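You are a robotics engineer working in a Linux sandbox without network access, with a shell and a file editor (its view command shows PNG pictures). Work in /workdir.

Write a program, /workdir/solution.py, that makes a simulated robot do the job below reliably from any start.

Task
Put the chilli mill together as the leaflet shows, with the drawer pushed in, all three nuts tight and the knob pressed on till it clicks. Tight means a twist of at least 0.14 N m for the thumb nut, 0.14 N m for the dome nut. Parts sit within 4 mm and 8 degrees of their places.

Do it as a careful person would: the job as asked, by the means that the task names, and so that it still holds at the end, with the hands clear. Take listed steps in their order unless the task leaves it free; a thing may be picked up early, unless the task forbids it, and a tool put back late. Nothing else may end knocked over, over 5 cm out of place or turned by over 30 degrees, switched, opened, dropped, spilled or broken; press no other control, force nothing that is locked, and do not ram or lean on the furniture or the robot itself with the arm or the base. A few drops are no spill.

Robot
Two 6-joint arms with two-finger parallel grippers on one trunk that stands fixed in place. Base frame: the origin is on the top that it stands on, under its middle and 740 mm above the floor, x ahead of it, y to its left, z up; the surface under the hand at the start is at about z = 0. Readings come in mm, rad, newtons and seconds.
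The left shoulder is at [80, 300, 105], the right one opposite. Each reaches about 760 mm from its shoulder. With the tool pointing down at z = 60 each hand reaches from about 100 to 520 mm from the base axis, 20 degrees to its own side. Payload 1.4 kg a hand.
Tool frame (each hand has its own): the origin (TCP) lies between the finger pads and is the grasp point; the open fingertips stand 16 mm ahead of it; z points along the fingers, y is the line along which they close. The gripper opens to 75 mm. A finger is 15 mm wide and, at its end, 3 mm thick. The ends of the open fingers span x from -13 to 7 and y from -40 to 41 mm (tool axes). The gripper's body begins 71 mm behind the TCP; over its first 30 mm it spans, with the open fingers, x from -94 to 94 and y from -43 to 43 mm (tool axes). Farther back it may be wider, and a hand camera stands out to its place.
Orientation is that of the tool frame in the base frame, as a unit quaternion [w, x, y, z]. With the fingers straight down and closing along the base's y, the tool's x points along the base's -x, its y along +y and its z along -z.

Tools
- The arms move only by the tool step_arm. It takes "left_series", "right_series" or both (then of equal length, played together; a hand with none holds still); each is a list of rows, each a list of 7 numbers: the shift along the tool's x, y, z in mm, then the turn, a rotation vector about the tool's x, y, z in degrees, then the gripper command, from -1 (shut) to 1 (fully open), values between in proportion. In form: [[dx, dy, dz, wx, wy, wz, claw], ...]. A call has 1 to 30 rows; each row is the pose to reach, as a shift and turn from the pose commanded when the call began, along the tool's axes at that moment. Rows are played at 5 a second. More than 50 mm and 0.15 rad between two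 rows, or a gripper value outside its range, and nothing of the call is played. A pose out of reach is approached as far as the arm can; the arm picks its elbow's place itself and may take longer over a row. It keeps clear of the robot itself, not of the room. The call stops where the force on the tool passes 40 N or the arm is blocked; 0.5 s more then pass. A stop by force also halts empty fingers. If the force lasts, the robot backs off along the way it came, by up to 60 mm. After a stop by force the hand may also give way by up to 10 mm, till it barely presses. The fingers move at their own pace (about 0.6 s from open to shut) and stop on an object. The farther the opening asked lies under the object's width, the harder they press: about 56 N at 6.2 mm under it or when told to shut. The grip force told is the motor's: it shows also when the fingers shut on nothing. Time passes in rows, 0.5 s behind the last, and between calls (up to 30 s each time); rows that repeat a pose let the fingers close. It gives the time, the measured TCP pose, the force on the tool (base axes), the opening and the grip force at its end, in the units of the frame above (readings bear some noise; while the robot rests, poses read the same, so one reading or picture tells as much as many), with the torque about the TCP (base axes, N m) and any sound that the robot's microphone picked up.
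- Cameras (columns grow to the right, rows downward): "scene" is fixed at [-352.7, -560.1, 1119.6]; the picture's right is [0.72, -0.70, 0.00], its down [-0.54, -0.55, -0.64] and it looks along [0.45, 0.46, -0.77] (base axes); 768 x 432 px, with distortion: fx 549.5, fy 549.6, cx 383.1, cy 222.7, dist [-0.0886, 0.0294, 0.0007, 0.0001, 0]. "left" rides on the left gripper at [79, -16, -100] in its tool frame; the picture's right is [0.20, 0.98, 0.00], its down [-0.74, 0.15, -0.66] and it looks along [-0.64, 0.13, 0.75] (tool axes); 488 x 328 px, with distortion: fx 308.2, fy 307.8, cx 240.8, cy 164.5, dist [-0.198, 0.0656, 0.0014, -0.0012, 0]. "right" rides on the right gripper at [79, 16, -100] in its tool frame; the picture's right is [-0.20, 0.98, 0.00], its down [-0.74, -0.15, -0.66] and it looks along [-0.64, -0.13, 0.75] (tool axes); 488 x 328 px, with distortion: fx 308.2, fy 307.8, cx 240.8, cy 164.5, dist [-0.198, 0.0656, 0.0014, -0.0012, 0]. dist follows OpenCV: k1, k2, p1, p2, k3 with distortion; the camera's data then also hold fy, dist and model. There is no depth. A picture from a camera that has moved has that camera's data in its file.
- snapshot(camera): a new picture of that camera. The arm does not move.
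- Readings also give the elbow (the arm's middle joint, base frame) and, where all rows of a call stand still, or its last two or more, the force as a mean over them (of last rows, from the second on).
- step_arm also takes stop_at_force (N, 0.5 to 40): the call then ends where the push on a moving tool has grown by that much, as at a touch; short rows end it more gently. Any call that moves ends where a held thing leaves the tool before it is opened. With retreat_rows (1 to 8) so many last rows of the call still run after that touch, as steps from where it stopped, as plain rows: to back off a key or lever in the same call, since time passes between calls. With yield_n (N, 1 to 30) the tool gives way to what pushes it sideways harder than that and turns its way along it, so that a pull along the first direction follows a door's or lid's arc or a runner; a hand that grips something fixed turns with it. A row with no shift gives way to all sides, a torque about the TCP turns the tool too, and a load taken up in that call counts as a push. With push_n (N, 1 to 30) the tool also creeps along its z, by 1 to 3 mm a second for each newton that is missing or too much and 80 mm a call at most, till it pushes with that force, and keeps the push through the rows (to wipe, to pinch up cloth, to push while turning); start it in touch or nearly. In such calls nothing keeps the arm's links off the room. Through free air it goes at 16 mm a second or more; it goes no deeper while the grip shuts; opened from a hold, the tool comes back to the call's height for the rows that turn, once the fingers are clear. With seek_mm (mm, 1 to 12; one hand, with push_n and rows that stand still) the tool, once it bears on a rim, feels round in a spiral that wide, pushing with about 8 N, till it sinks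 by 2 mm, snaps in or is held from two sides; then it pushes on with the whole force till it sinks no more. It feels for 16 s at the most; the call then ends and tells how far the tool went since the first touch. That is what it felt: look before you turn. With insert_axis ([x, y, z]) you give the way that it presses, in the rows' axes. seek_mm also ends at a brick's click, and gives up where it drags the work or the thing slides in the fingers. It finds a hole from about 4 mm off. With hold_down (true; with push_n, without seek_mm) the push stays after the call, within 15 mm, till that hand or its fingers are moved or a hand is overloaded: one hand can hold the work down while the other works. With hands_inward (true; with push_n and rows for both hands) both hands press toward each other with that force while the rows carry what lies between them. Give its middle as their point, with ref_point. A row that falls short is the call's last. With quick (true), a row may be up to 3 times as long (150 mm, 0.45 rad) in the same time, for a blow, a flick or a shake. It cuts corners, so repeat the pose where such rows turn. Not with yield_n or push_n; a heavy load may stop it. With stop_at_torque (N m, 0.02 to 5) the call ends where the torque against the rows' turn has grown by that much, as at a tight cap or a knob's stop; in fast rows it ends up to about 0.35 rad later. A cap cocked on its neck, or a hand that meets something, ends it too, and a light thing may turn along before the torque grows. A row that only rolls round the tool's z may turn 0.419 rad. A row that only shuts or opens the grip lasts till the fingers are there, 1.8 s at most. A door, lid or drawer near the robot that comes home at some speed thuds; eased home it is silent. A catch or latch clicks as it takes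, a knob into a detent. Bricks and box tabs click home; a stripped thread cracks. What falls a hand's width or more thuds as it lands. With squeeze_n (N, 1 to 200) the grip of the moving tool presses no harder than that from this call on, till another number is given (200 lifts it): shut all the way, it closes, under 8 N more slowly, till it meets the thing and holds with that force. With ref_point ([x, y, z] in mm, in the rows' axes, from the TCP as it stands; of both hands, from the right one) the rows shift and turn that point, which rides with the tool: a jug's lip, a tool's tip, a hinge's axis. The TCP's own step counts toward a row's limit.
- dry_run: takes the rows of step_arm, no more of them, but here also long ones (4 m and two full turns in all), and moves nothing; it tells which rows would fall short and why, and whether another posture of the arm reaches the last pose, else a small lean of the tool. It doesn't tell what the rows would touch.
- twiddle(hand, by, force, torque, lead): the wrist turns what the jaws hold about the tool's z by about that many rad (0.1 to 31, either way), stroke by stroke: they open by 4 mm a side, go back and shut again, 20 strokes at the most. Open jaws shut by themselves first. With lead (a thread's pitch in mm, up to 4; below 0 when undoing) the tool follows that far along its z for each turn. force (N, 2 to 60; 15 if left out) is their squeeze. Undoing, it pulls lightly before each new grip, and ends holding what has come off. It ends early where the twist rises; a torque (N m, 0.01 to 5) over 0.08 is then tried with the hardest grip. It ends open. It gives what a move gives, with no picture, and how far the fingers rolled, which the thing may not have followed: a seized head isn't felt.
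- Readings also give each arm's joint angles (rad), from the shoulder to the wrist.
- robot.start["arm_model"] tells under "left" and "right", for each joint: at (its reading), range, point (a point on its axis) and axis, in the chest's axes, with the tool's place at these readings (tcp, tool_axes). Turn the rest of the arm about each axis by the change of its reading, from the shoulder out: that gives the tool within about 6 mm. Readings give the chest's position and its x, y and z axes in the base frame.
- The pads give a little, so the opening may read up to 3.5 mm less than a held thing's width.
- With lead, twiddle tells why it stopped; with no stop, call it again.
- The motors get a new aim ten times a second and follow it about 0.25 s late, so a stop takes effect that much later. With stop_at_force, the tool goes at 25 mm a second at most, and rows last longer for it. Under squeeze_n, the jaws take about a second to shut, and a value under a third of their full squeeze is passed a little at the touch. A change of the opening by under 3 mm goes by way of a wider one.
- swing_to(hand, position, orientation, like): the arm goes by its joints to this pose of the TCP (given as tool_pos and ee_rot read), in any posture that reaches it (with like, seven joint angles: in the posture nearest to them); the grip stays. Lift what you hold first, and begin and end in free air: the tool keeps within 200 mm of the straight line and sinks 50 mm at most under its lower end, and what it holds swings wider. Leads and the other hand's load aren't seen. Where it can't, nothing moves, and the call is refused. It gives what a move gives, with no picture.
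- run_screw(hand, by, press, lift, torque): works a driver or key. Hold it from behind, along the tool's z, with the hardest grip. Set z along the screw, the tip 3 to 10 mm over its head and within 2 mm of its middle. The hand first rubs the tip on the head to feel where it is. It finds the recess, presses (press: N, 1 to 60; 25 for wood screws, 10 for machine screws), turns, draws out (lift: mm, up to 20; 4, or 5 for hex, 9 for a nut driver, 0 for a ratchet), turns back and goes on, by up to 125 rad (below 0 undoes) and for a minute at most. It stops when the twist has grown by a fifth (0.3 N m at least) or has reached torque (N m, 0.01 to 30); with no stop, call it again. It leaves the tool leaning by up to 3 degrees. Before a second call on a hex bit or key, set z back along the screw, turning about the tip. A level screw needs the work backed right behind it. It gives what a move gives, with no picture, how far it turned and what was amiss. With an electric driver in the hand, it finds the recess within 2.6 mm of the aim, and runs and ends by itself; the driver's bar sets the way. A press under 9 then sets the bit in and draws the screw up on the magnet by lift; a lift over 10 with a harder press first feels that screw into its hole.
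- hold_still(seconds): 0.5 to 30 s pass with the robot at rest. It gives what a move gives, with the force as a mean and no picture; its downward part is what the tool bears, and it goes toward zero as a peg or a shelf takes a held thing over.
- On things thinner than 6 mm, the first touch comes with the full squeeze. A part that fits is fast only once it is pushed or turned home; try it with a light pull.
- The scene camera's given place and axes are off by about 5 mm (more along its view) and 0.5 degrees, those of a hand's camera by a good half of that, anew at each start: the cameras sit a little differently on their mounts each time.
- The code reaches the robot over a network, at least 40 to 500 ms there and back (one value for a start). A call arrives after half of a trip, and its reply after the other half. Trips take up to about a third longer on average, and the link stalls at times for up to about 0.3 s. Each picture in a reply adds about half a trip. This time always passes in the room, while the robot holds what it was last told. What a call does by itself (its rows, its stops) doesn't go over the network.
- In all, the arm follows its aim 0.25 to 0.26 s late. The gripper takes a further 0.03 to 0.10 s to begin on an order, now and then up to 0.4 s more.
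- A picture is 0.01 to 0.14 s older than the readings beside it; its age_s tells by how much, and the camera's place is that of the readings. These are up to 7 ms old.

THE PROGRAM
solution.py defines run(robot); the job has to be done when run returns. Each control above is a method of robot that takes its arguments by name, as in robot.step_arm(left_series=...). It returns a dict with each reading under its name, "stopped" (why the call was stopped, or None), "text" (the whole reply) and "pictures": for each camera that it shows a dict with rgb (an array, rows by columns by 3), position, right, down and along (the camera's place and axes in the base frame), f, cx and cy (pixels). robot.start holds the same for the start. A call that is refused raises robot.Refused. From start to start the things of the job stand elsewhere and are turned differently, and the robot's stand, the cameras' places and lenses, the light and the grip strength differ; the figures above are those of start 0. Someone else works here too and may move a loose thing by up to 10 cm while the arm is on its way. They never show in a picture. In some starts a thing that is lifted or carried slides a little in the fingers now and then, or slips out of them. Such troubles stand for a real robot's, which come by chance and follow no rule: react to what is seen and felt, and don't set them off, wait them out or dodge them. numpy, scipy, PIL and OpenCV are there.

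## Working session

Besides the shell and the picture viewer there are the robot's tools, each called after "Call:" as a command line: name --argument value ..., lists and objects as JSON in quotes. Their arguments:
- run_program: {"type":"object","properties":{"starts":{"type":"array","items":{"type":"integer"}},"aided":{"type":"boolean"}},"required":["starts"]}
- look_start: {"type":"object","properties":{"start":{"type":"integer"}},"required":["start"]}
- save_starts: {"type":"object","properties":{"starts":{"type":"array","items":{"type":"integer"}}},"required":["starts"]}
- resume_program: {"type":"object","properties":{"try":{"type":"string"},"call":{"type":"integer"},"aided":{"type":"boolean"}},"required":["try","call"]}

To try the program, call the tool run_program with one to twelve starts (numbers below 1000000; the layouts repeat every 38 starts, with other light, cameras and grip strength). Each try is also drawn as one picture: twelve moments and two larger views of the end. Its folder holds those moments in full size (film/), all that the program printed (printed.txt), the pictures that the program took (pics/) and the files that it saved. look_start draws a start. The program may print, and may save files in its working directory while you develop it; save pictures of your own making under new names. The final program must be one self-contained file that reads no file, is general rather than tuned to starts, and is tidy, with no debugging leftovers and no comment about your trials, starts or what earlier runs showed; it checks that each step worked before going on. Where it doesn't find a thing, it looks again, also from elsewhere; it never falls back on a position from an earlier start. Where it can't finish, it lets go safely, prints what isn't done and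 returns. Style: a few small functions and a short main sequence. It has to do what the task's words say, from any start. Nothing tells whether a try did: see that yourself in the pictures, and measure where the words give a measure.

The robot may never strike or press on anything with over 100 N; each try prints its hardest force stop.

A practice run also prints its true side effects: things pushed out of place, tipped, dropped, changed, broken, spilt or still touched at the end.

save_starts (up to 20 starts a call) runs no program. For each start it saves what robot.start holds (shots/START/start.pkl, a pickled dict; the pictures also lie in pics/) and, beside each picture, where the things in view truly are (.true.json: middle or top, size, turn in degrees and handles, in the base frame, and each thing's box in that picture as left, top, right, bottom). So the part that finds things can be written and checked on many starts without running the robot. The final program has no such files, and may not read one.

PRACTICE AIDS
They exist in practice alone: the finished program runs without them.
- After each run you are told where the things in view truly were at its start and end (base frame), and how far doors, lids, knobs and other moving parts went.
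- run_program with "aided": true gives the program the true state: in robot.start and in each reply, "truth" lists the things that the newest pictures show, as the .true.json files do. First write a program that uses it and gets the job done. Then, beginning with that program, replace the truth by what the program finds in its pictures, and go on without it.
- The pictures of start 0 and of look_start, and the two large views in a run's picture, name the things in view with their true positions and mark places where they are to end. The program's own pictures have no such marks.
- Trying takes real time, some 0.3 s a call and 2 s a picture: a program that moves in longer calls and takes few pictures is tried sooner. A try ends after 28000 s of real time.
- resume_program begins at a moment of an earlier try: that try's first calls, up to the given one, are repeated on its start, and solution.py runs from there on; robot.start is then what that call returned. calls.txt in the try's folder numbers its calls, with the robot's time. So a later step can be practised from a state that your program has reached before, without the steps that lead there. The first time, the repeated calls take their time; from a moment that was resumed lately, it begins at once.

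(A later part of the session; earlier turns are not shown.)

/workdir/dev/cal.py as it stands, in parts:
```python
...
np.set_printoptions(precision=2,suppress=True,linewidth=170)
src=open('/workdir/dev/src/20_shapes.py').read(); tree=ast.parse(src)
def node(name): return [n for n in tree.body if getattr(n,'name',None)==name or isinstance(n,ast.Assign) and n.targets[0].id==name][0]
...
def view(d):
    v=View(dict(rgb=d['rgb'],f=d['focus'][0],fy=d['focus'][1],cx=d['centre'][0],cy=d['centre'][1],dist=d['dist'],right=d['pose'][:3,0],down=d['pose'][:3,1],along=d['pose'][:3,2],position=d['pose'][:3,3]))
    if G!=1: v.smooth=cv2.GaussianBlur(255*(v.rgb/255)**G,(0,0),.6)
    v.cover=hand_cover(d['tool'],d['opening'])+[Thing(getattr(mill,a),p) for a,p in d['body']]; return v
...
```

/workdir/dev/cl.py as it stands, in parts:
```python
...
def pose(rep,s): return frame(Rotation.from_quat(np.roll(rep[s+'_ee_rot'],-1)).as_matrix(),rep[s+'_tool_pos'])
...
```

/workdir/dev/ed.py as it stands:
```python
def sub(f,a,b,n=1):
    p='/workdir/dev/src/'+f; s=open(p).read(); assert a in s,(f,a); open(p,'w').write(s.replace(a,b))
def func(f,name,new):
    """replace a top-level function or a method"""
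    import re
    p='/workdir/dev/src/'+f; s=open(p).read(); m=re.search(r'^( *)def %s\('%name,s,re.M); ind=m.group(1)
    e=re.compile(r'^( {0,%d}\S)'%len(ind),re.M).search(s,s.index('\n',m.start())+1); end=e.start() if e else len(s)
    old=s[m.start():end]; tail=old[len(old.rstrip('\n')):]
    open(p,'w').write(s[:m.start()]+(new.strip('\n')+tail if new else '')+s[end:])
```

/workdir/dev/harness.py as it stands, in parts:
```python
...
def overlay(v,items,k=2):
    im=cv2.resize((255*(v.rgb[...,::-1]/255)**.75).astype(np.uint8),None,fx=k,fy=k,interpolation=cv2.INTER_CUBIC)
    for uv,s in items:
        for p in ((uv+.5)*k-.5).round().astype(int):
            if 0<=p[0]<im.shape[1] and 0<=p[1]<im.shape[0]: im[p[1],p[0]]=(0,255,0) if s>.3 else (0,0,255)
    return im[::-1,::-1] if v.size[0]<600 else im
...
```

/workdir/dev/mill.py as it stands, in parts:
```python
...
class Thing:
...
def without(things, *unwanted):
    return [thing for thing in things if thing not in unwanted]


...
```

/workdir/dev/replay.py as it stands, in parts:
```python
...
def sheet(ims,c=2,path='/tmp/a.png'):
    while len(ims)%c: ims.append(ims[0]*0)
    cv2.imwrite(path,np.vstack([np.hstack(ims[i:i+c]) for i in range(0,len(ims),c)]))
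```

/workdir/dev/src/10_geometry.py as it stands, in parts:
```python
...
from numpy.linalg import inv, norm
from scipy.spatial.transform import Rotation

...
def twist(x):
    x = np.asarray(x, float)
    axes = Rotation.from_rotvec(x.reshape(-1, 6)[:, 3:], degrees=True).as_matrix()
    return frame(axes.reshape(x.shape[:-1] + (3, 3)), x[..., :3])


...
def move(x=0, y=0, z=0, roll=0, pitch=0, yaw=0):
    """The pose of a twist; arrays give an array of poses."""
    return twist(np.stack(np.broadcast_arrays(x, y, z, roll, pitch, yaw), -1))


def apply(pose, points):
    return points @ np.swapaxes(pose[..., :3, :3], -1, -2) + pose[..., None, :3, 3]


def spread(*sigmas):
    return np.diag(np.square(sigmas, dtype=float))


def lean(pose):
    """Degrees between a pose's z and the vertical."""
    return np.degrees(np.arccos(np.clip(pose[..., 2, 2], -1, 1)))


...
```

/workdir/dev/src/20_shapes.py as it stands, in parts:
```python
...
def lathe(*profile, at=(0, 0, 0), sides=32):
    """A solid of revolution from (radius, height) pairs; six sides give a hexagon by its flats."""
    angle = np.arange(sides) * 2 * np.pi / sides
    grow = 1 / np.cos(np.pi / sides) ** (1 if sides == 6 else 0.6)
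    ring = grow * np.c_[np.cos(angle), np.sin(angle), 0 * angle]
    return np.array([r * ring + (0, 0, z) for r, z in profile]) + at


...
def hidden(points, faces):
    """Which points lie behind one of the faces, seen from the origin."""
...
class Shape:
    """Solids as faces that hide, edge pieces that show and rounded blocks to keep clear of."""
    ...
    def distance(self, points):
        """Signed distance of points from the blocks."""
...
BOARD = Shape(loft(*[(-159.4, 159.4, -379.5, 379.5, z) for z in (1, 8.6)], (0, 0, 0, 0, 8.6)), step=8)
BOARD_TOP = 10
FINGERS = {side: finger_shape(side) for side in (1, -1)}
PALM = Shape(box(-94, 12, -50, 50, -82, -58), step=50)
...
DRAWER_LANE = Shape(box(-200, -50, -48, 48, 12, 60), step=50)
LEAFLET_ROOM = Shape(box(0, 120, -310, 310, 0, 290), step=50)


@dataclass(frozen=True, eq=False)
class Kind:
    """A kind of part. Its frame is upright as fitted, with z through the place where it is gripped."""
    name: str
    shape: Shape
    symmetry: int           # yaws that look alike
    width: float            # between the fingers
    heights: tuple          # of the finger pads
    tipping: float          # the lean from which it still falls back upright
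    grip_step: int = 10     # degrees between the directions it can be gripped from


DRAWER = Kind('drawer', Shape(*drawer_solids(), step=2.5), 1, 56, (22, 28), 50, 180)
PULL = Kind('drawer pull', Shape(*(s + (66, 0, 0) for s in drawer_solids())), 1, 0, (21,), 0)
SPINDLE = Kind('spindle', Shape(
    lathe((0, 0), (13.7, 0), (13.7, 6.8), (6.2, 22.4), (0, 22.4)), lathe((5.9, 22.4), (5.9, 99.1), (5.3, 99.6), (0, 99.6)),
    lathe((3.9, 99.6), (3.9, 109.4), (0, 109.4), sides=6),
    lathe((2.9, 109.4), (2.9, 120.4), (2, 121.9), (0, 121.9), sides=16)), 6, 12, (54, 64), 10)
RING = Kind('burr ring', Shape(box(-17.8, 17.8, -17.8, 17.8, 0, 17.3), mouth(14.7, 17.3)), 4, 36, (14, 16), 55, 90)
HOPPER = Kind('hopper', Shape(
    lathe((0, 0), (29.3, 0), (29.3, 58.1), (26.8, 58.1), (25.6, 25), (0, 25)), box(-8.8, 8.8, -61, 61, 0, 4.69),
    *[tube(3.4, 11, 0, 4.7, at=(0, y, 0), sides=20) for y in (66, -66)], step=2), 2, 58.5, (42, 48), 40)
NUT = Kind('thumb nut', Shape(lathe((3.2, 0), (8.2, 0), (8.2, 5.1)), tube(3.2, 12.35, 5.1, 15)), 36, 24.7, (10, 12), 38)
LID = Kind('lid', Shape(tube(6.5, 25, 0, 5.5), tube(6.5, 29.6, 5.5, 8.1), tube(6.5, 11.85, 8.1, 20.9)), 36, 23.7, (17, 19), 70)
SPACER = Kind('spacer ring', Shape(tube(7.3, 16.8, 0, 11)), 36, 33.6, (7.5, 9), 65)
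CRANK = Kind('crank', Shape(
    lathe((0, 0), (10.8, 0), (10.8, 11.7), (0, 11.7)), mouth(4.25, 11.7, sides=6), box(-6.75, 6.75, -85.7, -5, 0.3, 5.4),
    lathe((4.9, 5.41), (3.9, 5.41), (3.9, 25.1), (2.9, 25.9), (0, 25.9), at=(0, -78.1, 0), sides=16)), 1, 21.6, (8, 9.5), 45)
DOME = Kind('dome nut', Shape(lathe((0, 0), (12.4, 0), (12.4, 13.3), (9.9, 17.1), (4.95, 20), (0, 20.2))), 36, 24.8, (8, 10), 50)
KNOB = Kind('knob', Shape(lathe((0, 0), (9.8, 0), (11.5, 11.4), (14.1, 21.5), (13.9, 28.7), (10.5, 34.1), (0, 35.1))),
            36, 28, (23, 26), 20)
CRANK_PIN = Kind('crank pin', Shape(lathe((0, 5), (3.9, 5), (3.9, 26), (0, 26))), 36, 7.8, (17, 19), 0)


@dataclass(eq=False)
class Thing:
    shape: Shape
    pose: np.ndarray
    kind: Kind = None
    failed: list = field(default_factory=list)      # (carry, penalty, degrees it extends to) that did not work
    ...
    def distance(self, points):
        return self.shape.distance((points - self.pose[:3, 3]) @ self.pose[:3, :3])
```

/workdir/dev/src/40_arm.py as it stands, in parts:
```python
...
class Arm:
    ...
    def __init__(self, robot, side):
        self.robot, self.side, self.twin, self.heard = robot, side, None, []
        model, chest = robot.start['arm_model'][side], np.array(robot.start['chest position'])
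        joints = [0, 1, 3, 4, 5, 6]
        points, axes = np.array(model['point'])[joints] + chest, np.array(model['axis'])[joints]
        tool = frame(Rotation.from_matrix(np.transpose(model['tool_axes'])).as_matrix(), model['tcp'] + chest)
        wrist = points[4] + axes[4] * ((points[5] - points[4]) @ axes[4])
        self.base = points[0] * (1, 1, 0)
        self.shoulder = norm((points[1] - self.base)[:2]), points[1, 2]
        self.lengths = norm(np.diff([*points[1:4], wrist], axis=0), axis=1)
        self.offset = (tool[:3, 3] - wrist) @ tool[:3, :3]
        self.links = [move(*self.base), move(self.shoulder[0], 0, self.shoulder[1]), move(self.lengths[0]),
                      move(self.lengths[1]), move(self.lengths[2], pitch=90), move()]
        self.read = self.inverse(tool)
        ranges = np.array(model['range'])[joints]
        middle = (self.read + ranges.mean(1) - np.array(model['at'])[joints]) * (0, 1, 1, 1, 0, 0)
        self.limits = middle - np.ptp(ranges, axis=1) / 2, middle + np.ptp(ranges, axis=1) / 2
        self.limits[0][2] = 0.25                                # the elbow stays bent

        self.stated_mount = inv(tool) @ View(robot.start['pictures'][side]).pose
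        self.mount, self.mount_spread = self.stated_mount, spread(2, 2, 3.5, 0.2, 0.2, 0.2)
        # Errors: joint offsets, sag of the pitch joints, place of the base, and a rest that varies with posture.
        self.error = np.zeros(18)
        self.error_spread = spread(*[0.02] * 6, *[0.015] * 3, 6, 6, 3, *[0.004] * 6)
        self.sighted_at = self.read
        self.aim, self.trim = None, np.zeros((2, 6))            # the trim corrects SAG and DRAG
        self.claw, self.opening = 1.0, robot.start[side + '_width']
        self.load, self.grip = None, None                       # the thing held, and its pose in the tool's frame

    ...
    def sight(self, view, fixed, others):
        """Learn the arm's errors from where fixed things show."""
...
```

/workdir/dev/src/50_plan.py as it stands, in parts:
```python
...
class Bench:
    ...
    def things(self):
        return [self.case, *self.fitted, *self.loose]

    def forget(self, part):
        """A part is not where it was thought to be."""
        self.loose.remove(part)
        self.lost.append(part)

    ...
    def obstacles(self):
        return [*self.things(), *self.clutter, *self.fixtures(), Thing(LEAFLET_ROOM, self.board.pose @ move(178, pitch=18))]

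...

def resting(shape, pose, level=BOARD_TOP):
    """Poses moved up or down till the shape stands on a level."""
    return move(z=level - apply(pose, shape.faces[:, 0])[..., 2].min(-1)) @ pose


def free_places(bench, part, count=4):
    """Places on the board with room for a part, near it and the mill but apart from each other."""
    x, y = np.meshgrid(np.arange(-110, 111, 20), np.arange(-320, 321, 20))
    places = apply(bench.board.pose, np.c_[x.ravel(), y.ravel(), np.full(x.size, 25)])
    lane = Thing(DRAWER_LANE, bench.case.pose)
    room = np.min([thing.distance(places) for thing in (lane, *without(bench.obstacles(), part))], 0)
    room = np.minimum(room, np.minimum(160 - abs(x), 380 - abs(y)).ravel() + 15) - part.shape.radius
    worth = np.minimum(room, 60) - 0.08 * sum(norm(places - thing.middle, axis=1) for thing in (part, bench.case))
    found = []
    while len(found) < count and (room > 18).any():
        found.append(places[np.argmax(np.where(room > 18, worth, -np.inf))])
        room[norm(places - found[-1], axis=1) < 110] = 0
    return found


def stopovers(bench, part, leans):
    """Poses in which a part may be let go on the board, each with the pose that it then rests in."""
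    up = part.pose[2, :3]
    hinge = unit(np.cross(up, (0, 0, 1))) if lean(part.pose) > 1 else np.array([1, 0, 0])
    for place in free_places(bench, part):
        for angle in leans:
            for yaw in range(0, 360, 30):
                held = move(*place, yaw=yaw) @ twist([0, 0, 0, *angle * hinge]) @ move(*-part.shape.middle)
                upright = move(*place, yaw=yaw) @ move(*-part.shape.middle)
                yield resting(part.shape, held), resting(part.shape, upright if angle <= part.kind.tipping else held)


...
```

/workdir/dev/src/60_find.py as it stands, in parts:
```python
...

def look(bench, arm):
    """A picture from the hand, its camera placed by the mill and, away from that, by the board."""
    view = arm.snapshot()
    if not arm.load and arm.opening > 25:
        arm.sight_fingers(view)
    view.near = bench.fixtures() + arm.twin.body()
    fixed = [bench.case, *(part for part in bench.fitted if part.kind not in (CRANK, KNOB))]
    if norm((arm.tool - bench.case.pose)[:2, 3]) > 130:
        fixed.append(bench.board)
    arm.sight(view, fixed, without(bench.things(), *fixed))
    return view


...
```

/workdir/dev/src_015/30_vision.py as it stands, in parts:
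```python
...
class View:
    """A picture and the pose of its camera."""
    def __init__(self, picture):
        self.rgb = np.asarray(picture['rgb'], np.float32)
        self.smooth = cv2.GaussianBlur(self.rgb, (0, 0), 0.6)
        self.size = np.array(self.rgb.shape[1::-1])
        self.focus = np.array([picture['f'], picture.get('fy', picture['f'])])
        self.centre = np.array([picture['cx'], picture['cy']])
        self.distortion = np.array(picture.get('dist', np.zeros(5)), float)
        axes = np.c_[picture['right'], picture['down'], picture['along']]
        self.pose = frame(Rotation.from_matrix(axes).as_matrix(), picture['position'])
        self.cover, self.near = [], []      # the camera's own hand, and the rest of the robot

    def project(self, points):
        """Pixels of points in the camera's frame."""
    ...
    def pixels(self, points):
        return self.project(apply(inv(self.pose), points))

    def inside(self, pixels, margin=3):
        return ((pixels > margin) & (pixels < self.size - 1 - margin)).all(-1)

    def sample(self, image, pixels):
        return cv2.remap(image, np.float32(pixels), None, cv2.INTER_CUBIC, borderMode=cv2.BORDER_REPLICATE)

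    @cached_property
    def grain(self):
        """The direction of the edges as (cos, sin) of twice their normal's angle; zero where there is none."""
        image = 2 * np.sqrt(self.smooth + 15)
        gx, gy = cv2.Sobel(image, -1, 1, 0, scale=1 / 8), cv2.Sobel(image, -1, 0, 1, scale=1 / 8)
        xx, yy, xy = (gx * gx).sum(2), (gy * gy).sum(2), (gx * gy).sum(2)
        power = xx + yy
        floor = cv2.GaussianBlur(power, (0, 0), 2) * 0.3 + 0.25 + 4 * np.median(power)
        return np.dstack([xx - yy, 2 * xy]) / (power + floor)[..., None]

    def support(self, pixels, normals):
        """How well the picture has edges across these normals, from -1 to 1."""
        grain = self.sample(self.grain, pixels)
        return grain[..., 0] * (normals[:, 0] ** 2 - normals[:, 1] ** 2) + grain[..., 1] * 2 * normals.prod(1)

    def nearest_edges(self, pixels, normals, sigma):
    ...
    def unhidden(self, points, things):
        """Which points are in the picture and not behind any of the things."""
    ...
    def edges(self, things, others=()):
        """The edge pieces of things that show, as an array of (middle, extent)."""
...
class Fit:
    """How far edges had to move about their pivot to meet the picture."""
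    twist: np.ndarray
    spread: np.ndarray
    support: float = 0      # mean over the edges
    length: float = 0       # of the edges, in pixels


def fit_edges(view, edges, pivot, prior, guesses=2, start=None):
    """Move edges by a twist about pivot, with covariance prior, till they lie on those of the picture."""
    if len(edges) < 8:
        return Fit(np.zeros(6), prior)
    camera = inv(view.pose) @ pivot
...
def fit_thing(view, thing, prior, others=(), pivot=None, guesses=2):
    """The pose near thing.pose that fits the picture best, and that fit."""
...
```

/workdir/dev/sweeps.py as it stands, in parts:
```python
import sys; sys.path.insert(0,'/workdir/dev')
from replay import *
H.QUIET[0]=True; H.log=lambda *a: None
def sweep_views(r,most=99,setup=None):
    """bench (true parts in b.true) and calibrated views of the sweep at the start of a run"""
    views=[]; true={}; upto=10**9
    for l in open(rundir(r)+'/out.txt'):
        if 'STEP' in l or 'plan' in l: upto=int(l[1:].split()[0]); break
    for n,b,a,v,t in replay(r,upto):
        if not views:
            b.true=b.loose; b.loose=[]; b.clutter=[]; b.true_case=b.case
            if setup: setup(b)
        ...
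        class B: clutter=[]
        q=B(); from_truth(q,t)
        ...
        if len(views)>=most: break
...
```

View /tmp/a.png

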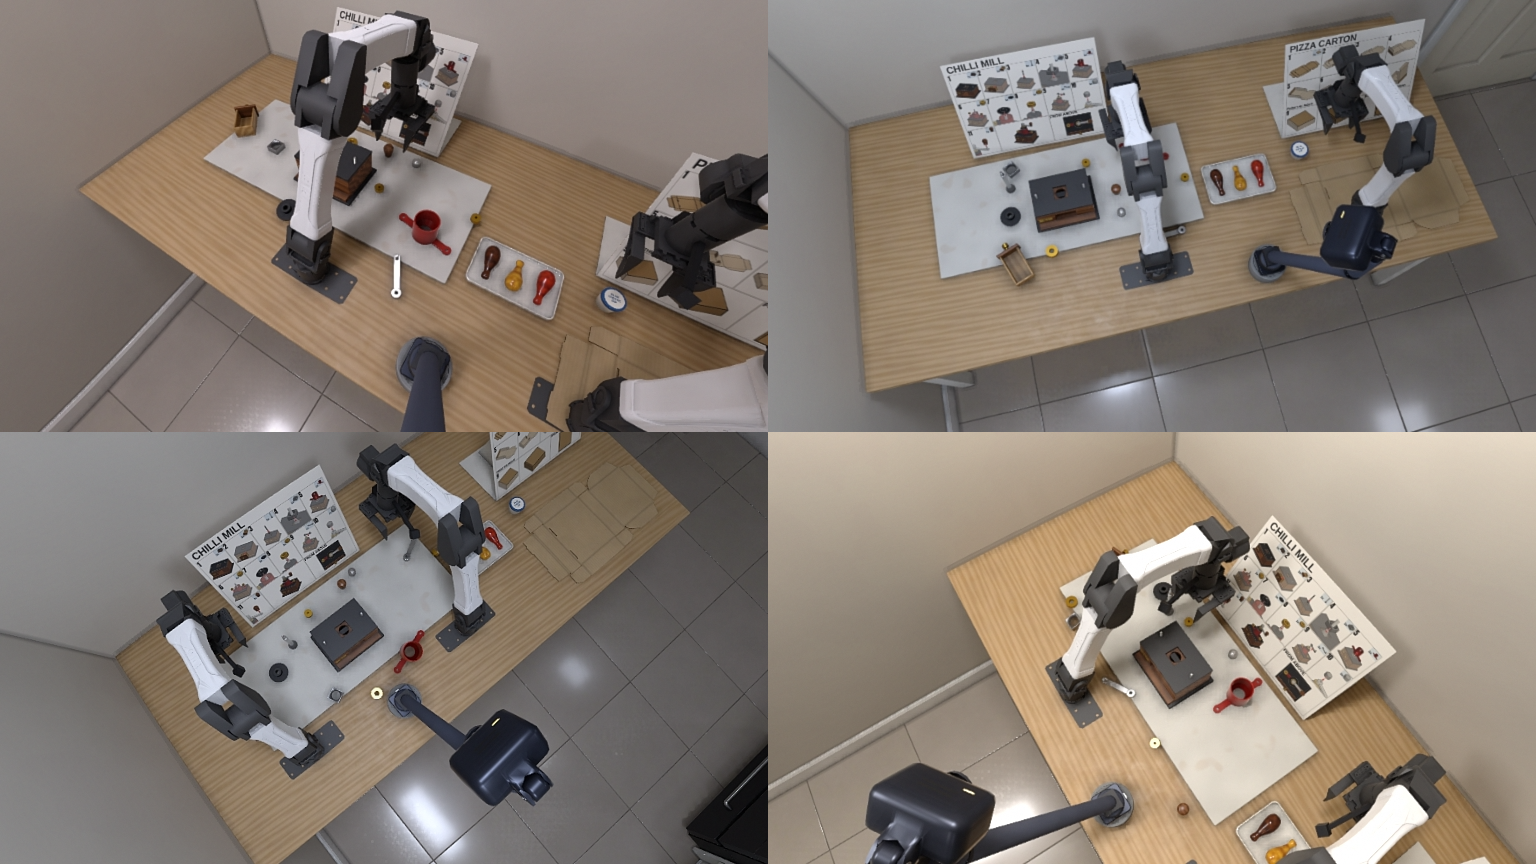

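```bash
cd /workdir/dev; export OPENBLAS_NUM_THREADS=1; cat > /tmp/e.py <<'E'
import sys; sys.path.insert(0,'/workdir/dev')
from ed import *
func('30_vision.py','grain','''
    def grain(self):
        """The direction of the edges as (cos, sin) of twice their normal's angle; zero where there is none."""
        xx, yy, xy = self.gradients
        floor = cv2.GaussianBlur(xx + yy, (0, 0), 2) * 0.3 + 0.25 + 4 * np.median(xx + yy)
        return np.dstack([xx - yy, 2 * xy]) / (xx + yy + floor)[..., None]

    def tints(self, points):
        """Redness, blueness and brightness, against the white of the board, of the pixels that show points."""
        colours = self.sample(self.smooth, self.pixels(points)[None])[0]
        red, green, blue = np.log((colours.clip(0) + 8) / (self.white + 8)).T
        return np.c_[red - green, blue - green, green]
''')
sub('30_vision.py','''    @cached_property
    def grain(self):''','''    @cached_property
    def gradients(self):
        image = 2 * np.sqrt(self.smooth + 15)
        gx, gy = cv2.Sobel(image, -1, 1, 0, scale=1 / 8), cv2.Sobel(image, -1, 0, 1, scale=1 / 8)
        return (gx * gx).sum(2), (gy * gy).sum(2), (gx * gy).sum(2)

    @cached_property
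    def grain(self):''')
sub('30_vision.py',"# the camera's own hand, and the rest of the robot\n","# the camera's own hand, and the rest of the robot\n        self.white = np.full(3, 160)\n")
sub('20_shapes.py','''    symmetry: int  ''','''    tint: tuple             # as View.tints gives it
    symmetry: int  ''')
sub('20_shapes.py','''@dataclass(frozen=True, eq=False)
class Kind:''','''STEEL, IRON, BRASS, RED = (0.02, -0.02, -0.45), (0, 0.05, -1.35), (0.23, -0.98, -0.45), (0.98, -0.04, -1.45)
OAK, WALNUT = (0.27, -0.39, -0.85), (0.3, -0.24, -0.88)


@dataclass(frozen=True, eq=False)
class Kind:''')
s=open('src/20_shapes.py').read()
for a,b in [('), 1, 56,','), OAK, 1, 56,'),('), 1, 0, (21','), BRASS, 1, 0, (21'),('), 6, 12,','), STEEL, 6, 12,'),('), 4, 36,','), STEEL, 4, 36,'),('), 2, 58.5','), RED, 2, 58.5'),('), 36, 24.7','), BRASS, 36, 24.7'),('), 36, 23.7','), IRON, 36, 23.7'),('), 36, 33.6','), BRASS, 36, 33.6'),('), 1, 21.6','), STEEL, 1, 21.6'),('), 36, 24.8','), STEEL, 36, 24.8'),('  36, 28, (23','  WALNUT, 36, 28, (23'),('), 36, 7.8','), STEEL, 36, 7.8')]:
    assert s.count(a)==1,a; s=s.replace(a,b)
open('src/20_shapes.py','w').write(s)
sub('20_shapes.py','\n\n\n@dataclass(eq=False)\nclass Thing','\nPARTS = (DRAWER, SPINDLE, RING, HOPPER, NUT, NUT, LID, SPACER, CRANK, DOME, KNOB)\n\n\n@dataclass(eq=False)\nclass Thing')
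sub('20_shapes.py','LEAFLET_ROOM =','CLUTTER = Shape(lathe((0, 0), (22, 0), (22, 34), (0, 34), sides=8), step=50)\nLEAFLET_ROOM =')
sub('50_plan.py','''    def forget(self''','''    def missing(self):
        kinds = [part.kind for part in self.loose + self.fitted]
        return [kind for kind in dict.fromkeys(PARTS) if kinds.count(kind) < PARTS.count(kind)]

    def level(self, points):
        """The height of the table, the board or the case under points."""
        on_board, on_case = (thing.distance(points * (1, 1, 0) + (0, 0, z)) < 0 for thing, z in ((self.board, 5), (self.case, 60)))
        return BOARD_TOP * on_board + CASE_TOP * on_case

    def resting(self, shape, pose):
        """A pose moved up or down till the shape stands on what lies under it."""
        points = apply(pose, shape.points[::3])
        return move(z=(self.level(points) - points[:, 2]).max()) @ pose

    def forget(self''')
func('50_plan.py','resting','@@') if 0 else None
s=open('src/50_plan.py').read()
i=s.index('def resting(shape'); j=s.index('def free_places'); s=s[:i]+s[j:]
s=s.replace("yield resting(part.shape, held), resting(part.shape, upright if angle <= part.kind.tipping else held)","yield [bench.resting(part.shape, pose) for pose in (held, upright if angle <= part.kind.tipping else held)]")
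open('src/50_plan.py','w').write(s)
sub('20_shapes.py','BOARD_TOP = 10\n','BOARD_TOP, CASE_TOP = 10, 79.8\n')
E
python /tmp/e.py; cat > src/65_search.py <<'E'
# ---------------------------------------------------------------- searching

def table_grid(bench, pitch):
    """Points just over the surfaces on which parts may lie."""
    x, y = np.meshgrid(np.arange(-290, 200, pitch), np.arange(-480, 481, pitch))
    points = apply(bench.board.pose, np.stack([x, y, 0 * x], -1))
    points[..., 2] = bench.level(points) + 9
    return points


def oddness(bench, view, grid):
    """From 0 to 1, how full of unexplained edges a picture is at points of the grid; NaN where they are hidden."""
    contrast = np.sqrt(sum(view.gradients[:2]))
    edgy = np.clip(contrast - 0.7 - 2 * np.median(contrast), 0, 1)
    known = np.zeros(edgy.shape, np.uint8)
    for middle, extent in view.edges([bench.board, *bench.things(), *view.cover]):
        cv2.polylines(known, [np.int32(view.pixels(middle + np.outer((-0.6, 0.6), extent)).round())], False, 1, 7)
    points = grid.reshape(-1, 3)
    seen = view.unhidden(points, bench.obstacles() + view.cover + view.near) & (norm(points - view.pose[:3, 3], axis=1) < 620)
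    seen = cv2.erode(np.float32(seen.reshape(grid.shape[:2])), np.ones((3, 3)))
    odd = view.sample(cv2.GaussianBlur(edgy * (1 - known), (0, 0), 1.5), view.pixels(grid))
    share = cv2.GaussianBlur(seen, (0, 0), 2.2)
    return np.where(share > 0.6, cv2.GaussianBlur(odd * seen, (0, 0), 2.2), np.nan)
E
python build.py; cat > /tmp/t.py <<'E'
import sys; sys.path.insert(0,'/workdir/dev')
from sweeps import *
import time
rows=[]
for r in sys.argv[1:]:
    b,views=sweep_views(r,6); g=table_grid(b,4); row=[]
    for v in views:
        t=time.time(); o=oddness(b,v,g); im=cv2.applyColorMap(np.uint8(np.nan_to_num(o).clip(0,.5)*510),cv2.COLORMAP_JET); im[np.isnan(o)]=0
        im=cv2.resize(im,None,fx=2,fy=2,interpolation=0)
        for p in b.true:
            q=(apply(inv(b.board.pose),p.middle)[0,:2]+(290,480))/2; cv2.circle(im,tuple(q.astype(int)),3,(255,255,255),1)
        row.append(im)
    print(time.time()-t); rows.append(np.hstack(row))
cv2.imwrite('/tmp/a.png',np.vstack(rows))
E
python /tmp/t.py 018_26 018_21
```

```text
0.11860013008117676
0.12324309349060059
```

View /tmp/a.png

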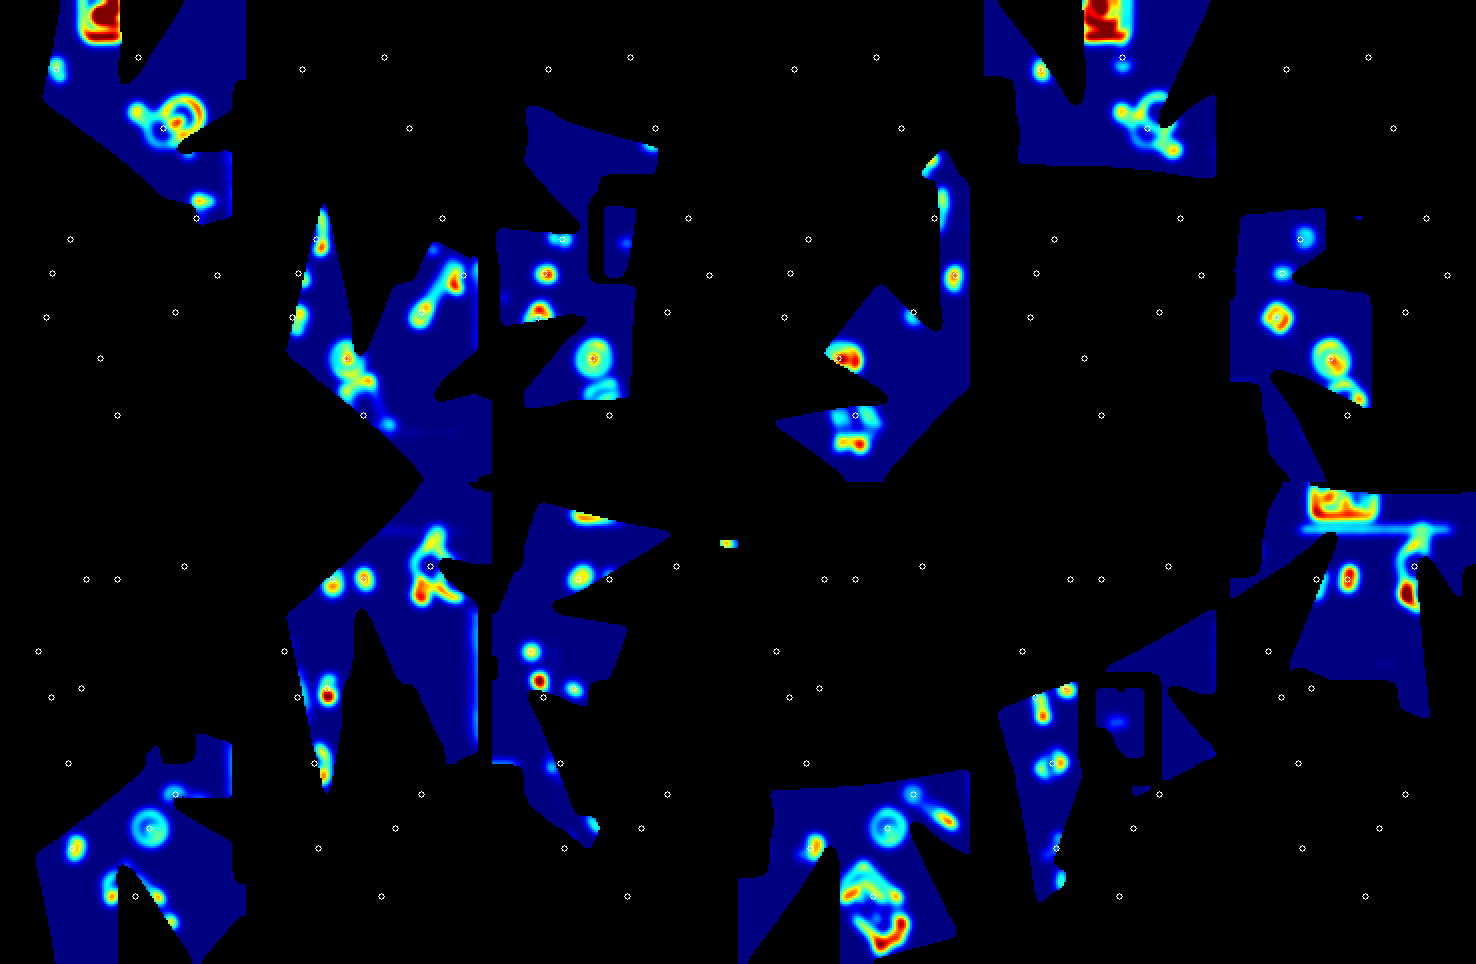

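```bash
cd /workdir/dev; export OPENBLAS_NUM_THREADS=1; cat >> src/65_search.py <<'E'


def odd_spots(bench, views):
    """Places where the last view shows something unknown and no other one a bare surface, the oddest first."""
    grid = table_grid(bench, 4)
    maps = np.array([oddness(bench, view, grid) for view in views])
    odd = np.nan_to_num(maps[-1]) * ~(maps < 0.02).any(0)
    peaks = (odd > 0.1) & (odd >= maximum_filter(odd, 13))
    return grid[peaks][np.argsort(-odd[peaks])]


@cache
def rests(kind):
    """The tilts in which a part can lie, upright first; a small one may also lean on something."""
    tilt, turn = np.meshgrid(np.arange(0, 181, 3), np.arange(0, 360 / kind.symmetry, 15))
    poses, points = move(pitch=tilt) @ move(yaw=turn), kind.shape.points[::3]
    height = (poses[..., 2, :3] @ (points.mean(0) - points).T).max(-1)
    stable = (height <= minimum_filter(height, (5, 9), mode=('wrap', 'nearest'))) & (tilt > 0) & ((tilt < 180) | (turn == 0))
    return [move(), *poses[stable], *(move(pitch=angle) for angle in (30, 55, 125) if kind.shape.radius < 26)]


def likeness(view, kind, points):
    """From 0 to 1, how well the pixels that show each of the points match a kind's colour."""
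    return np.exp(-np.square((view.tints(points) - kind.tint) / (0.17, 0.2 - 0.2 * kind.tint[1], 0.6)).sum(1))


def match(bench, view, spot, kind, tipped):
    """The part of a kind that best explains a spot, and the fit of its edges."""
    shape, eye, options = kind.shape, view.pose[:3, 3], []
    for tilt in rests(kind)[:None if tipped else 1]:
        for yaw in np.arange(0, 360 / (kind.symmetry if abs(tilt[2, 2]) > 0.999 else 1), 15 if shape.radius > 40 else 30):
            part = Thing(shape, bench.resting(shape, move(*spot, yaw=yaw) @ tilt @ move(*-shape.middle)), kind)
            part.pose = move(*(eye - spot)[:2] * (part.middle - spot)[2] / (eye - spot)[2]) @ part.pose
            pivot, play = move(*part.middle), 0.45 * shape.radius
            fit = fit_edges(view, view.edges([part]), pivot, spread(play, play, 2, 4, 4, 6), guesses=1)
            part.pose = pivot @ twist(fit.twist) @ inv(pivot) @ part.pose
            options.append((part, fit))
    options = sorted(options, key=lambda option: -option[1].evidence)[:4]
    for index, (part, _) in enumerate(options):
        part.pose, fit = fit_thing(view, Thing(shape, bench.resting(shape, part.pose), kind), spread(4, 4, 3, 6, 6, 6), bench.things())
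        points = apply(part.pose, shape.points[::3])
        seen = view.unhidden(points, bench.things() + view.cover + view.near)
        fit.support *= min(1, 0.5 + 1.3 * likeness(view, kind, points[seen]).mean()) if seen.any() else 0
        fit.support -= 0.03 * (lean(part.pose) > 20)
        fit.share = seen.mean()
        options[index] = part, fit
    return max(options, key=lambda option: option[1].evidence)


def identify(bench, view, spot, tipped):
    """The missing part that lies at a spot, if the view leaves no doubt of it."""
    x, y = np.meshgrid(*[np.arange(-18, 19, 3)] * 2)
    patch = spot + np.c_[x.ravel(), y.ravel(), 0 * x.ravel()]
    kinds = [kind for kind in bench.missing() if (likeness(view, kind, patch) > 0.4).mean() > 0.06]
    if kinds:
        part, fit = max((match(bench, view, spot, kind, tipped) for kind in kinds), key=lambda option: option[1].evidence)
        if fit.support > 0.48 and fit.share > 0.6:
            return part
E
cat > /tmp/e.py <<'E'
import sys; sys.path.insert(0,'/workdir/dev')
from ed import *
sub('10_geometry.py','from scipy.spatial','from scipy.ndimage import maximum_filter, minimum_filter\nfrom scipy.spatial')
sub('30_vision.py','''# of the edges, in pixels
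''','''# of the edges, in pixels
    share: float = 1        # of the thing that shows

    @property
    def evidence(self):
        return (self.support - 0.3) * self.length ** 0.7
''')
sub('60_find.py','''    arm.sight(view, fixed, without(bench.things(), *fixed))
''','''    arm.sight(view, fixed, without(bench.things(), *fixed))
    balance(bench, arm, view)
''')
sub('60_find.py','''def look(bench''','''def balance(bench, arm, view):
    """Take the view's white from the board, or else from the camera's last picture of it."""
    x, y = np.meshgrid(np.arange(-150, 151, 20), np.arange(-370, 371, 20))
    points = apply(bench.board.pose, np.c_[x.ravel(), y.ravel(), np.full(x.size, BOARD_TOP)])
    points = points[view.unhidden(points, [bench.case, *view.cover, *view.near])]
    if len(points) > 30:
        arm.white = np.median(view.sample(view.smooth, view.pixels(points)[None])[0], 0)
    view.white = arm.white


def look(bench''')
sub('40_arm.py',"        self.sighted_at = self.read\n","        self.sighted_at, self.white = self.read, np.full(3, 160)\n")
sub('30_vision.py',"        self.white = np.full(3, 160)\n","        self.white = None\n")
E
python /tmp/e.py; python build.py; sed -i 's/v.n=n;/balance(b,a,v); v.n=n;/' sweeps.py; cat > /tmp/t.py <<'E'
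import sys; sys.path.insert(0,'/workdir/dev')
from sweeps import *
import time
if len(sys.argv)<2:
  for k in dict.fromkeys(PARTS): print(k.name,k.shape.radius.round(),[(int(lean(p)),int(np.degrees(np.arctan2(p[2,1],-p[2,0])))) for p in rests(k)])
M=[]; _m=mill.match
def match(*a):
    r=_m(*a); M.append(r); return r
mill.match=match
for r in sys.argv[1:]:
    b,views=sweep_views(r,8); t0=time.process_time(); out=[]; nsp=0
    for i,v in enumerate(views):
        done=[]
        while b.missing():
            spots=[s for s in odd_spots(b,views[:i+1]) if all(norm(s-d)>20 for d in done)]
            for s in spots:
                done.append(s); M.clear(); nsp+=1; p=identify(b,v,s,False)
                if p:
                    f=[f for q,f in M if q is p][0]; d=min([norm(q.middle-p.middle) for q in b.true if q.kind is p.kind]+[999])
                    out.append('%s%s(v%d s%d %d%% d%.0f l%.0f)'%('!!' if d>7 else '',p.kind.name.split()[0],i,100*f.support,100*f.share,d,lean(p.pose))); b.loose.append(p); break
            else: break
    print(r,'%.0fs'%(time.process_time()-t0),nsp,'spots',*out,'MISSING',[k.name for k in b.missing()])
E
python /tmp/t.py; python /tmp/t.py 018_26 018_21 018_4 014_17 014_24
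```

```text
drawer 69.0 [(0, 180), (89, 0), (177, 0), (89, 89), (111, 150), (72, -149), (111, -149), (89, -90)]
spindle 62.0 [(0, 180), (96, 29)]
burr ring 26.0 [(0, 180), (89, 0), (180, 0)]
hopper 82.0 [(0, 180), (180, 0), (89, 15)]
thumb nut 14.0 [(0, 180), (50, 0), (89, 0), (180, 0), (29, 0), (55, 0), (125, 0)]
lid 30.0 [(0, 180), (180, 0)]
spacer ring 18.0 [(0, 180), (89, 0), (180, 0), (29, 0), (55, 0), (125, 0)]
crank 50.0 [(0, 180), (89, 0), (117, 0), (89, 180), (117, 180), (171, -90), (153, -14)]
dome nut 16.0 [(0, 180), (92, 0), (180, 0), (29, 0), (55, 0), (125, 0)]
knob 20.0 [(0, 180), (81, 0), (180, 0), (29, 0), (55, 0), (125, 0)]
018_26 32s 24 spots !!crank(v0 s48 62% d421 l6) hopper(v0 s51 93% d1 l0) thumb(v0 s70 100% d1 l1) spindle(v1 s77 79% d1 l0) knob(v1 s72 68% d1 l1) lid(v1 s61 98% d1 l0) spacer(v1 s60 100% d2 l1) burr(v2 s50 69% d1 l2) thumb(v2 s74 100% d2 l4) drawer(v3 s66 79% d1 l1) dome(v4 s62 100% d1 l0) MISSING []
018_21 65s 30 spots spacer(v0 s77 100% d1 l1) lid(v0 s67 100% d1 l1) dome(v1 s88 100% d3 l1) hopper(v1 s56 83% d1 l0) thumb(v1 s78 100% d1 l0) knob(v1 s70 100% d3 l1) drawer(v3 s66 100% d0 l0) spindle(v3 s68 100% d1 l0) burr(v4 s57 100% d1 l1) MISSING ['thumb nut', 'crank']
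018_4 24s 18 spots drawer(v0 s58 96% d1 l0) lid(v0 s68 95% d2 l1) spindle(v0 s63 88% d0 l0) thumb(v1 s63 100% d7 l1) hopper(v1 s60 100% d2 l1) knob(v1 s71 64% d2 l2) spacer(v2 s72 100% d1 l1) thumb(v2 s77 100% d1 l2) burr(v2 s65 83% d3 l2) crank(v2 s59 100% d1 l3) MISSING ['dome nut']
014_17 40s 35 spots crank(v0 s70 100% d1 l11) thumb(v0 s68 100% d0 l0) burr(v1 s66 93% d1 l1) drawer(v1 s57 88% d2 l1) spacer(v1 s74 69% d1 l0) !!lid(v1 s57 67% d7 l8) spindle(v4 s56 100% d1 l0) dome(v5 s81 96% d1 l1) thumb(v5 s63 100% d1 l0) hopper(v5 s49 80% d1 l0) MISSING ['knob']
014_24 54s 43 spots crank(v0 s52 100% d5 l5) thumb(v0 s77 100% d1 l0) knob(v0 s79 94% d2 l0) !!lid(v1 s66 100% d7 l3) !!spindle(v1 s56 100% d12 l4) !!dome(v1 s71 68% d533 l1) spacer(v2 s59 90% d2 l2) hopper(v5 s49 69% d4 l1) !!drawer(v6 s57 97% d8 l8) !!burr(v6 s56 100% d8 l5) MISSING ['thumb nut']
```

```bash
cd /workdir/dev; export OPENBLAS_NUM_THREADS=1; cat > /tmp/t.py <<'E'
import sys; sys.path.insert(0,'/workdir/dev')
from sweeps import *
import time
M=[]; _m=mill.match; IM=[]
def match(*a):
    r=_m(*a); M.append(r); return r
mill.match=match
def crop(v,p,txt):
    im=H.overlay(v,[(v.pixels(v.edges([p])[:,0]),1)])[::-1,::-1]; c=(v.pixels(p.middle)[0]*2).astype(int)
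    im=cv2.copyMakeBorder(im,*[200]*4,0)[c[1]+60:c[1]+340,c[0]+60:c[0]+340][::-1,::-1].copy(); cv2.putText(im,txt,(2,12),0,.4,(0,255,255)); IM.append(im)
for r in sys.argv[1:]:
    b,views=sweep_views(r,8); t0=time.process_time(); out=[]; nsp=0
    for i,v in enumerate(views):
        done=[]
        while b.missing():
            spots=[s for s in odd_spots(b,views[:i+1]) if all(norm(s-d)>20 for d in done)]
            for s in spots:
                done.append(s); M.clear(); nsp+=1; p=identify(b,v,s,False)
                if p:
                    f=[f for q,f in M if q is p][0]; d=min([norm(q.middle-p.middle) for q in b.true if q.kind is p.kind]+[999])
                    out.append('%s%s(v%d s%d %d%% d%.0f l%.0f)'%('!!' if d>7 else '',p.kind.name.split()[0],i,100*f.support,100*f.share,d,lean(p.pose))); b.loose.append(p)
                    if d>7: crop(v,p,r+out[-1])
                    break
            else: break
    print(r,'%.0fs'%(time.process_time()-t0),nsp,'spots',*[o for o in out if '!' in o],'MISSING',[k.name for k in b.missing()],'sight',[(int(100*v.fit.support),int(v.fit.length)) for v in views],flush=True)
if IM: sheet(IM,5,'/tmp/a%s.png'%os.environ.get('O',''))
E
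O=1 python /tmp/t.py 018_26 014_24 014_17 014_12 014_14 014_16 > /tmp/o1 & O=2 python /tmp/t.py 014_18 014_23 014_28 014_5 015_8 015_2 > /tmp/o2; wait; cat /tmp/o1 /tmp/o2; python -c "
import cv2,numpy as np
cv2.imwrite('/tmp/a.png',np.vstack([cv2.imread('/tmp/a%d.png'%i) for i in (1,2)]))"
```

```text
018_26 32s 24 spots !!crank(v0 s48 62% d421 l6) MISSING [] sight [(80, 837), (66, 878), (72, 1960), (70, 707), (86, 518), (67, 1025)]
014_24 58s 43 spots !!lid(v1 s66 100% d7 l3) !!spindle(v1 s56 100% d12 l4) !!dome(v1 s71 68% d533 l1) !!drawer(v6 s57 97% d8 l8) !!burr(v6 s56 100% d8 l5) MISSING ['thumb nut'] sight [(51, 1053), (59, 542), (59, 1542), (50, 914), (88, 512), (42, 2320), (53, 506), (67, 194)]
014_17 46s 35 spots !!lid(v1 s57 67% d7 l8) MISSING ['knob'] sight [(74, 829), (66, 852), (66, 1428), (92, 506), (71, 885), (69, 2064), (87, 306), (74, 535)]
014_12 50s 23 spots MISSING ['crank'] sight [(70, 891), (68, 888), (61, 1465), (74, 544), (67, 2733), (77, 875), (84, 324), (66, 2190)]
014_14 22s 16 spots MISSING [] sight [(75, 987), (70, 751), (65, 1254), (71, 520), (67, 2463), (79, 441), (61, 413), (68, 923)]
014_16 57s 37 spots !!drawer(v2 s49 72% d8 l1) MISSING ['hopper'] sight [(71, 845), (70, 814), (50, 1453), (72, 518), (77, 812), (66, 2200), (87, 333), (74, 515)]
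014_18 38s 33 spots MISSING ['lid', 'spacer ring'] sight [(73, 845), (57, 825), (57, 1421), (72, 531), (69, 2751), (80, 596), (85, 286), (67, 2254)]
014_23 25s 39 spots !!drawer(v0 s59 89% d7 l3) !!spindle(v0 s61 100% d8 l3) !!crank(v0 s49 82% d485 l13) !!dome(v0 s74 64% d397 l1) !!burr(v2 s51 89% d26 l5) !!thumb(v2 s74 74% d25 l1) MISSING ['hopper'] sight [(41, 1104), (62, 848), (28, 1652), (63, 527), (78, 660), (53, 410), (68, 1109), (50, 176)]
014_28 44s 21 spots MISSING [] sight [(62, 1224), (68, 836), (56, 1918), (85, 527), (71, 2163), (77, 474), (81, 534), (81, 1320)]
014_5 27s 20 spots MISSING ['thumb nut'] sight [(75, 857), (73, 867), (56, 1203), (80, 522), (81, 513), (83, 510), (81, 1775), (80, 522)]
015_8 32s 26 spots !!crank(v0 s48 78% d374 l3) MISSING [] sight [(52, 1411), (70, 1363), (64, 1351), (75, 563), (72, 813), (70, 2332)]
015_2 35s 24 spots MISSING ['spacer ring'] sight [(68, 1309), (67, 1489), (65, 1346), (71, 517), (73, 574), (73, 1771)]
```

View /tmp/a.png

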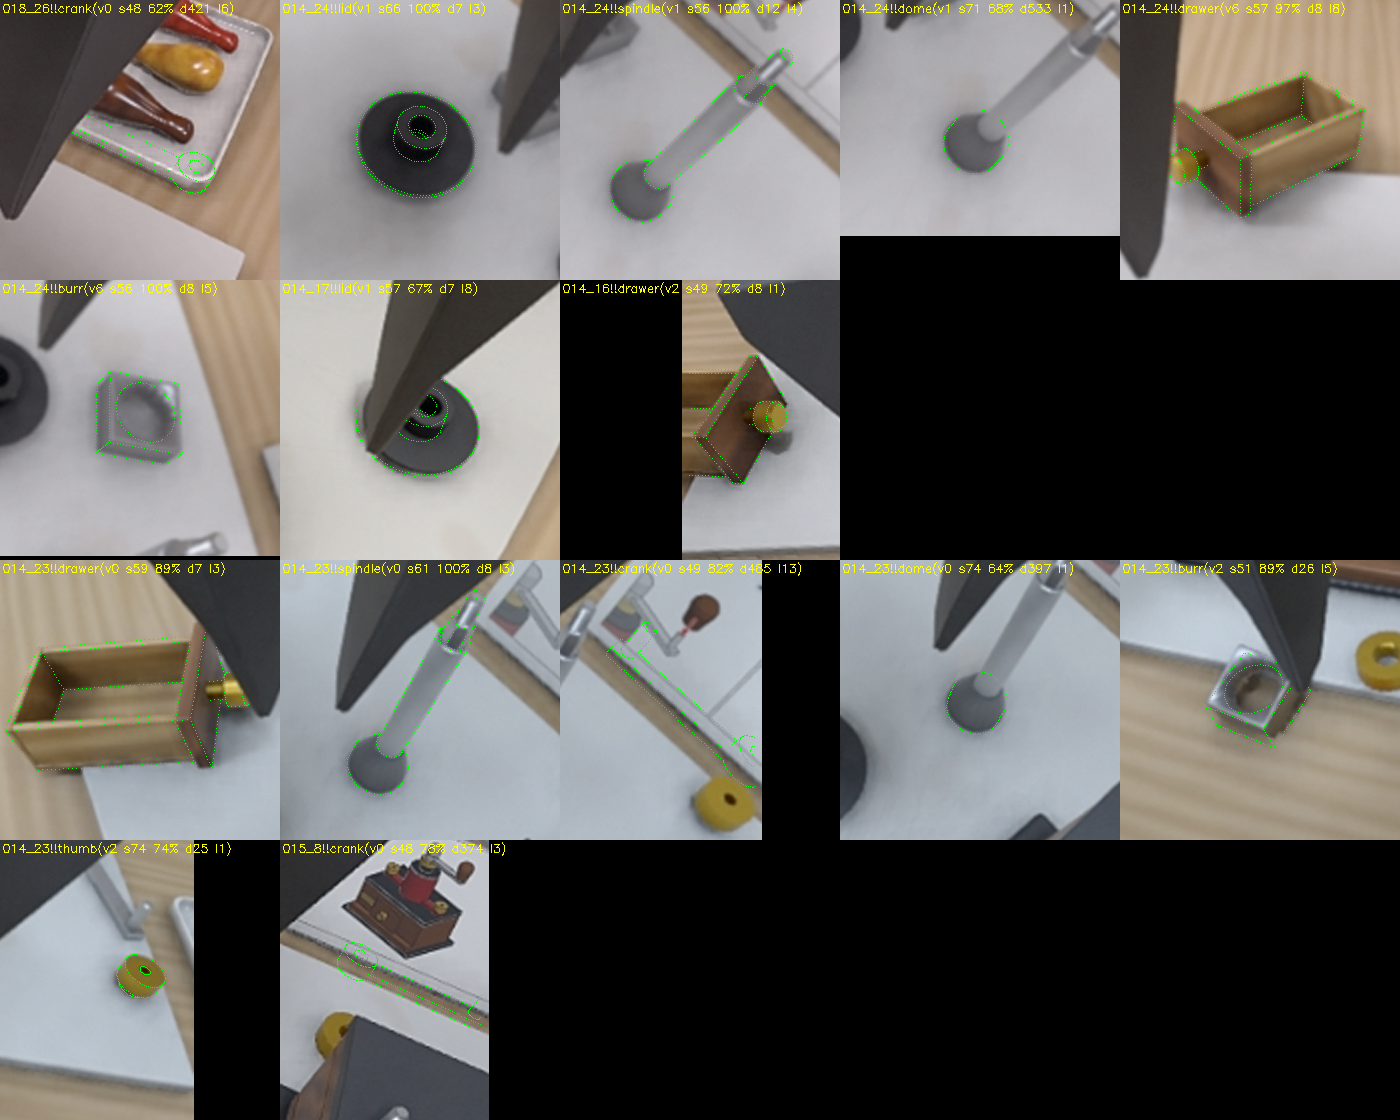

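```bash
cd /workdir/dev; export OPENBLAS_NUM_THREADS=1; cat > /tmp/t2.py <<'E'
import sys; sys.path.insert(0,'/workdir/dev')
from sweeps import *
ims=[]
for r in sys.argv[1:]:
    b,views=sweep_views(r,3)
    for v in views:
        ims.append(cv2.resize(H.overlay(v,[(v.pixels(v.edges([b.case,b.board])[:,0]),1),(v.pixels(v.edges(v.cover)[:,0]),0)]),None,fx=.55,fy=.55,interpolation=cv2.INTER_AREA)); print(r,v.side,v.fit.support,v.fit.twist)
sheet(ims,3)
E
python /tmp/t2.py 014_23 014_24 014_16
```

```text
014_23 left 0.410911434422187 [ 0.91  5.28 -8.04  3.13  0.51  3.43]
014_23 right 0.6231159583290335 [-5.27  3.68 -0.89 -0.5  -2.56 -3.02]
014_23 left 0.28172047517244964 [-4.21 -1.98 -3.44  0.81 -1.06  2.04]
014_24 right 0.5182356698642744 [-5.28  2.08 -2.49 -0.05 -0.77 -4.27]
014_24 left 0.5933973293162855 [-7.61  3.13 -9.33 -0.58  3.1   1.8 ]
014_24 left 0.5941768547895374 [ -5.14 -11.05   1.01   0.46  -1.7    0.92]
014_16 right 0.7181083719913132 [-3.18 -2.39 -1.15 -0.77 -3.06  0.98]
014_16 left 0.7096601873659504 [-0.87 -2.76  0.39 -0.36 -2.09 -0.41]
014_16 right 0.5022088324996493 [11.55 12.34  1.17 -0.78  0.09 -0.19]
```

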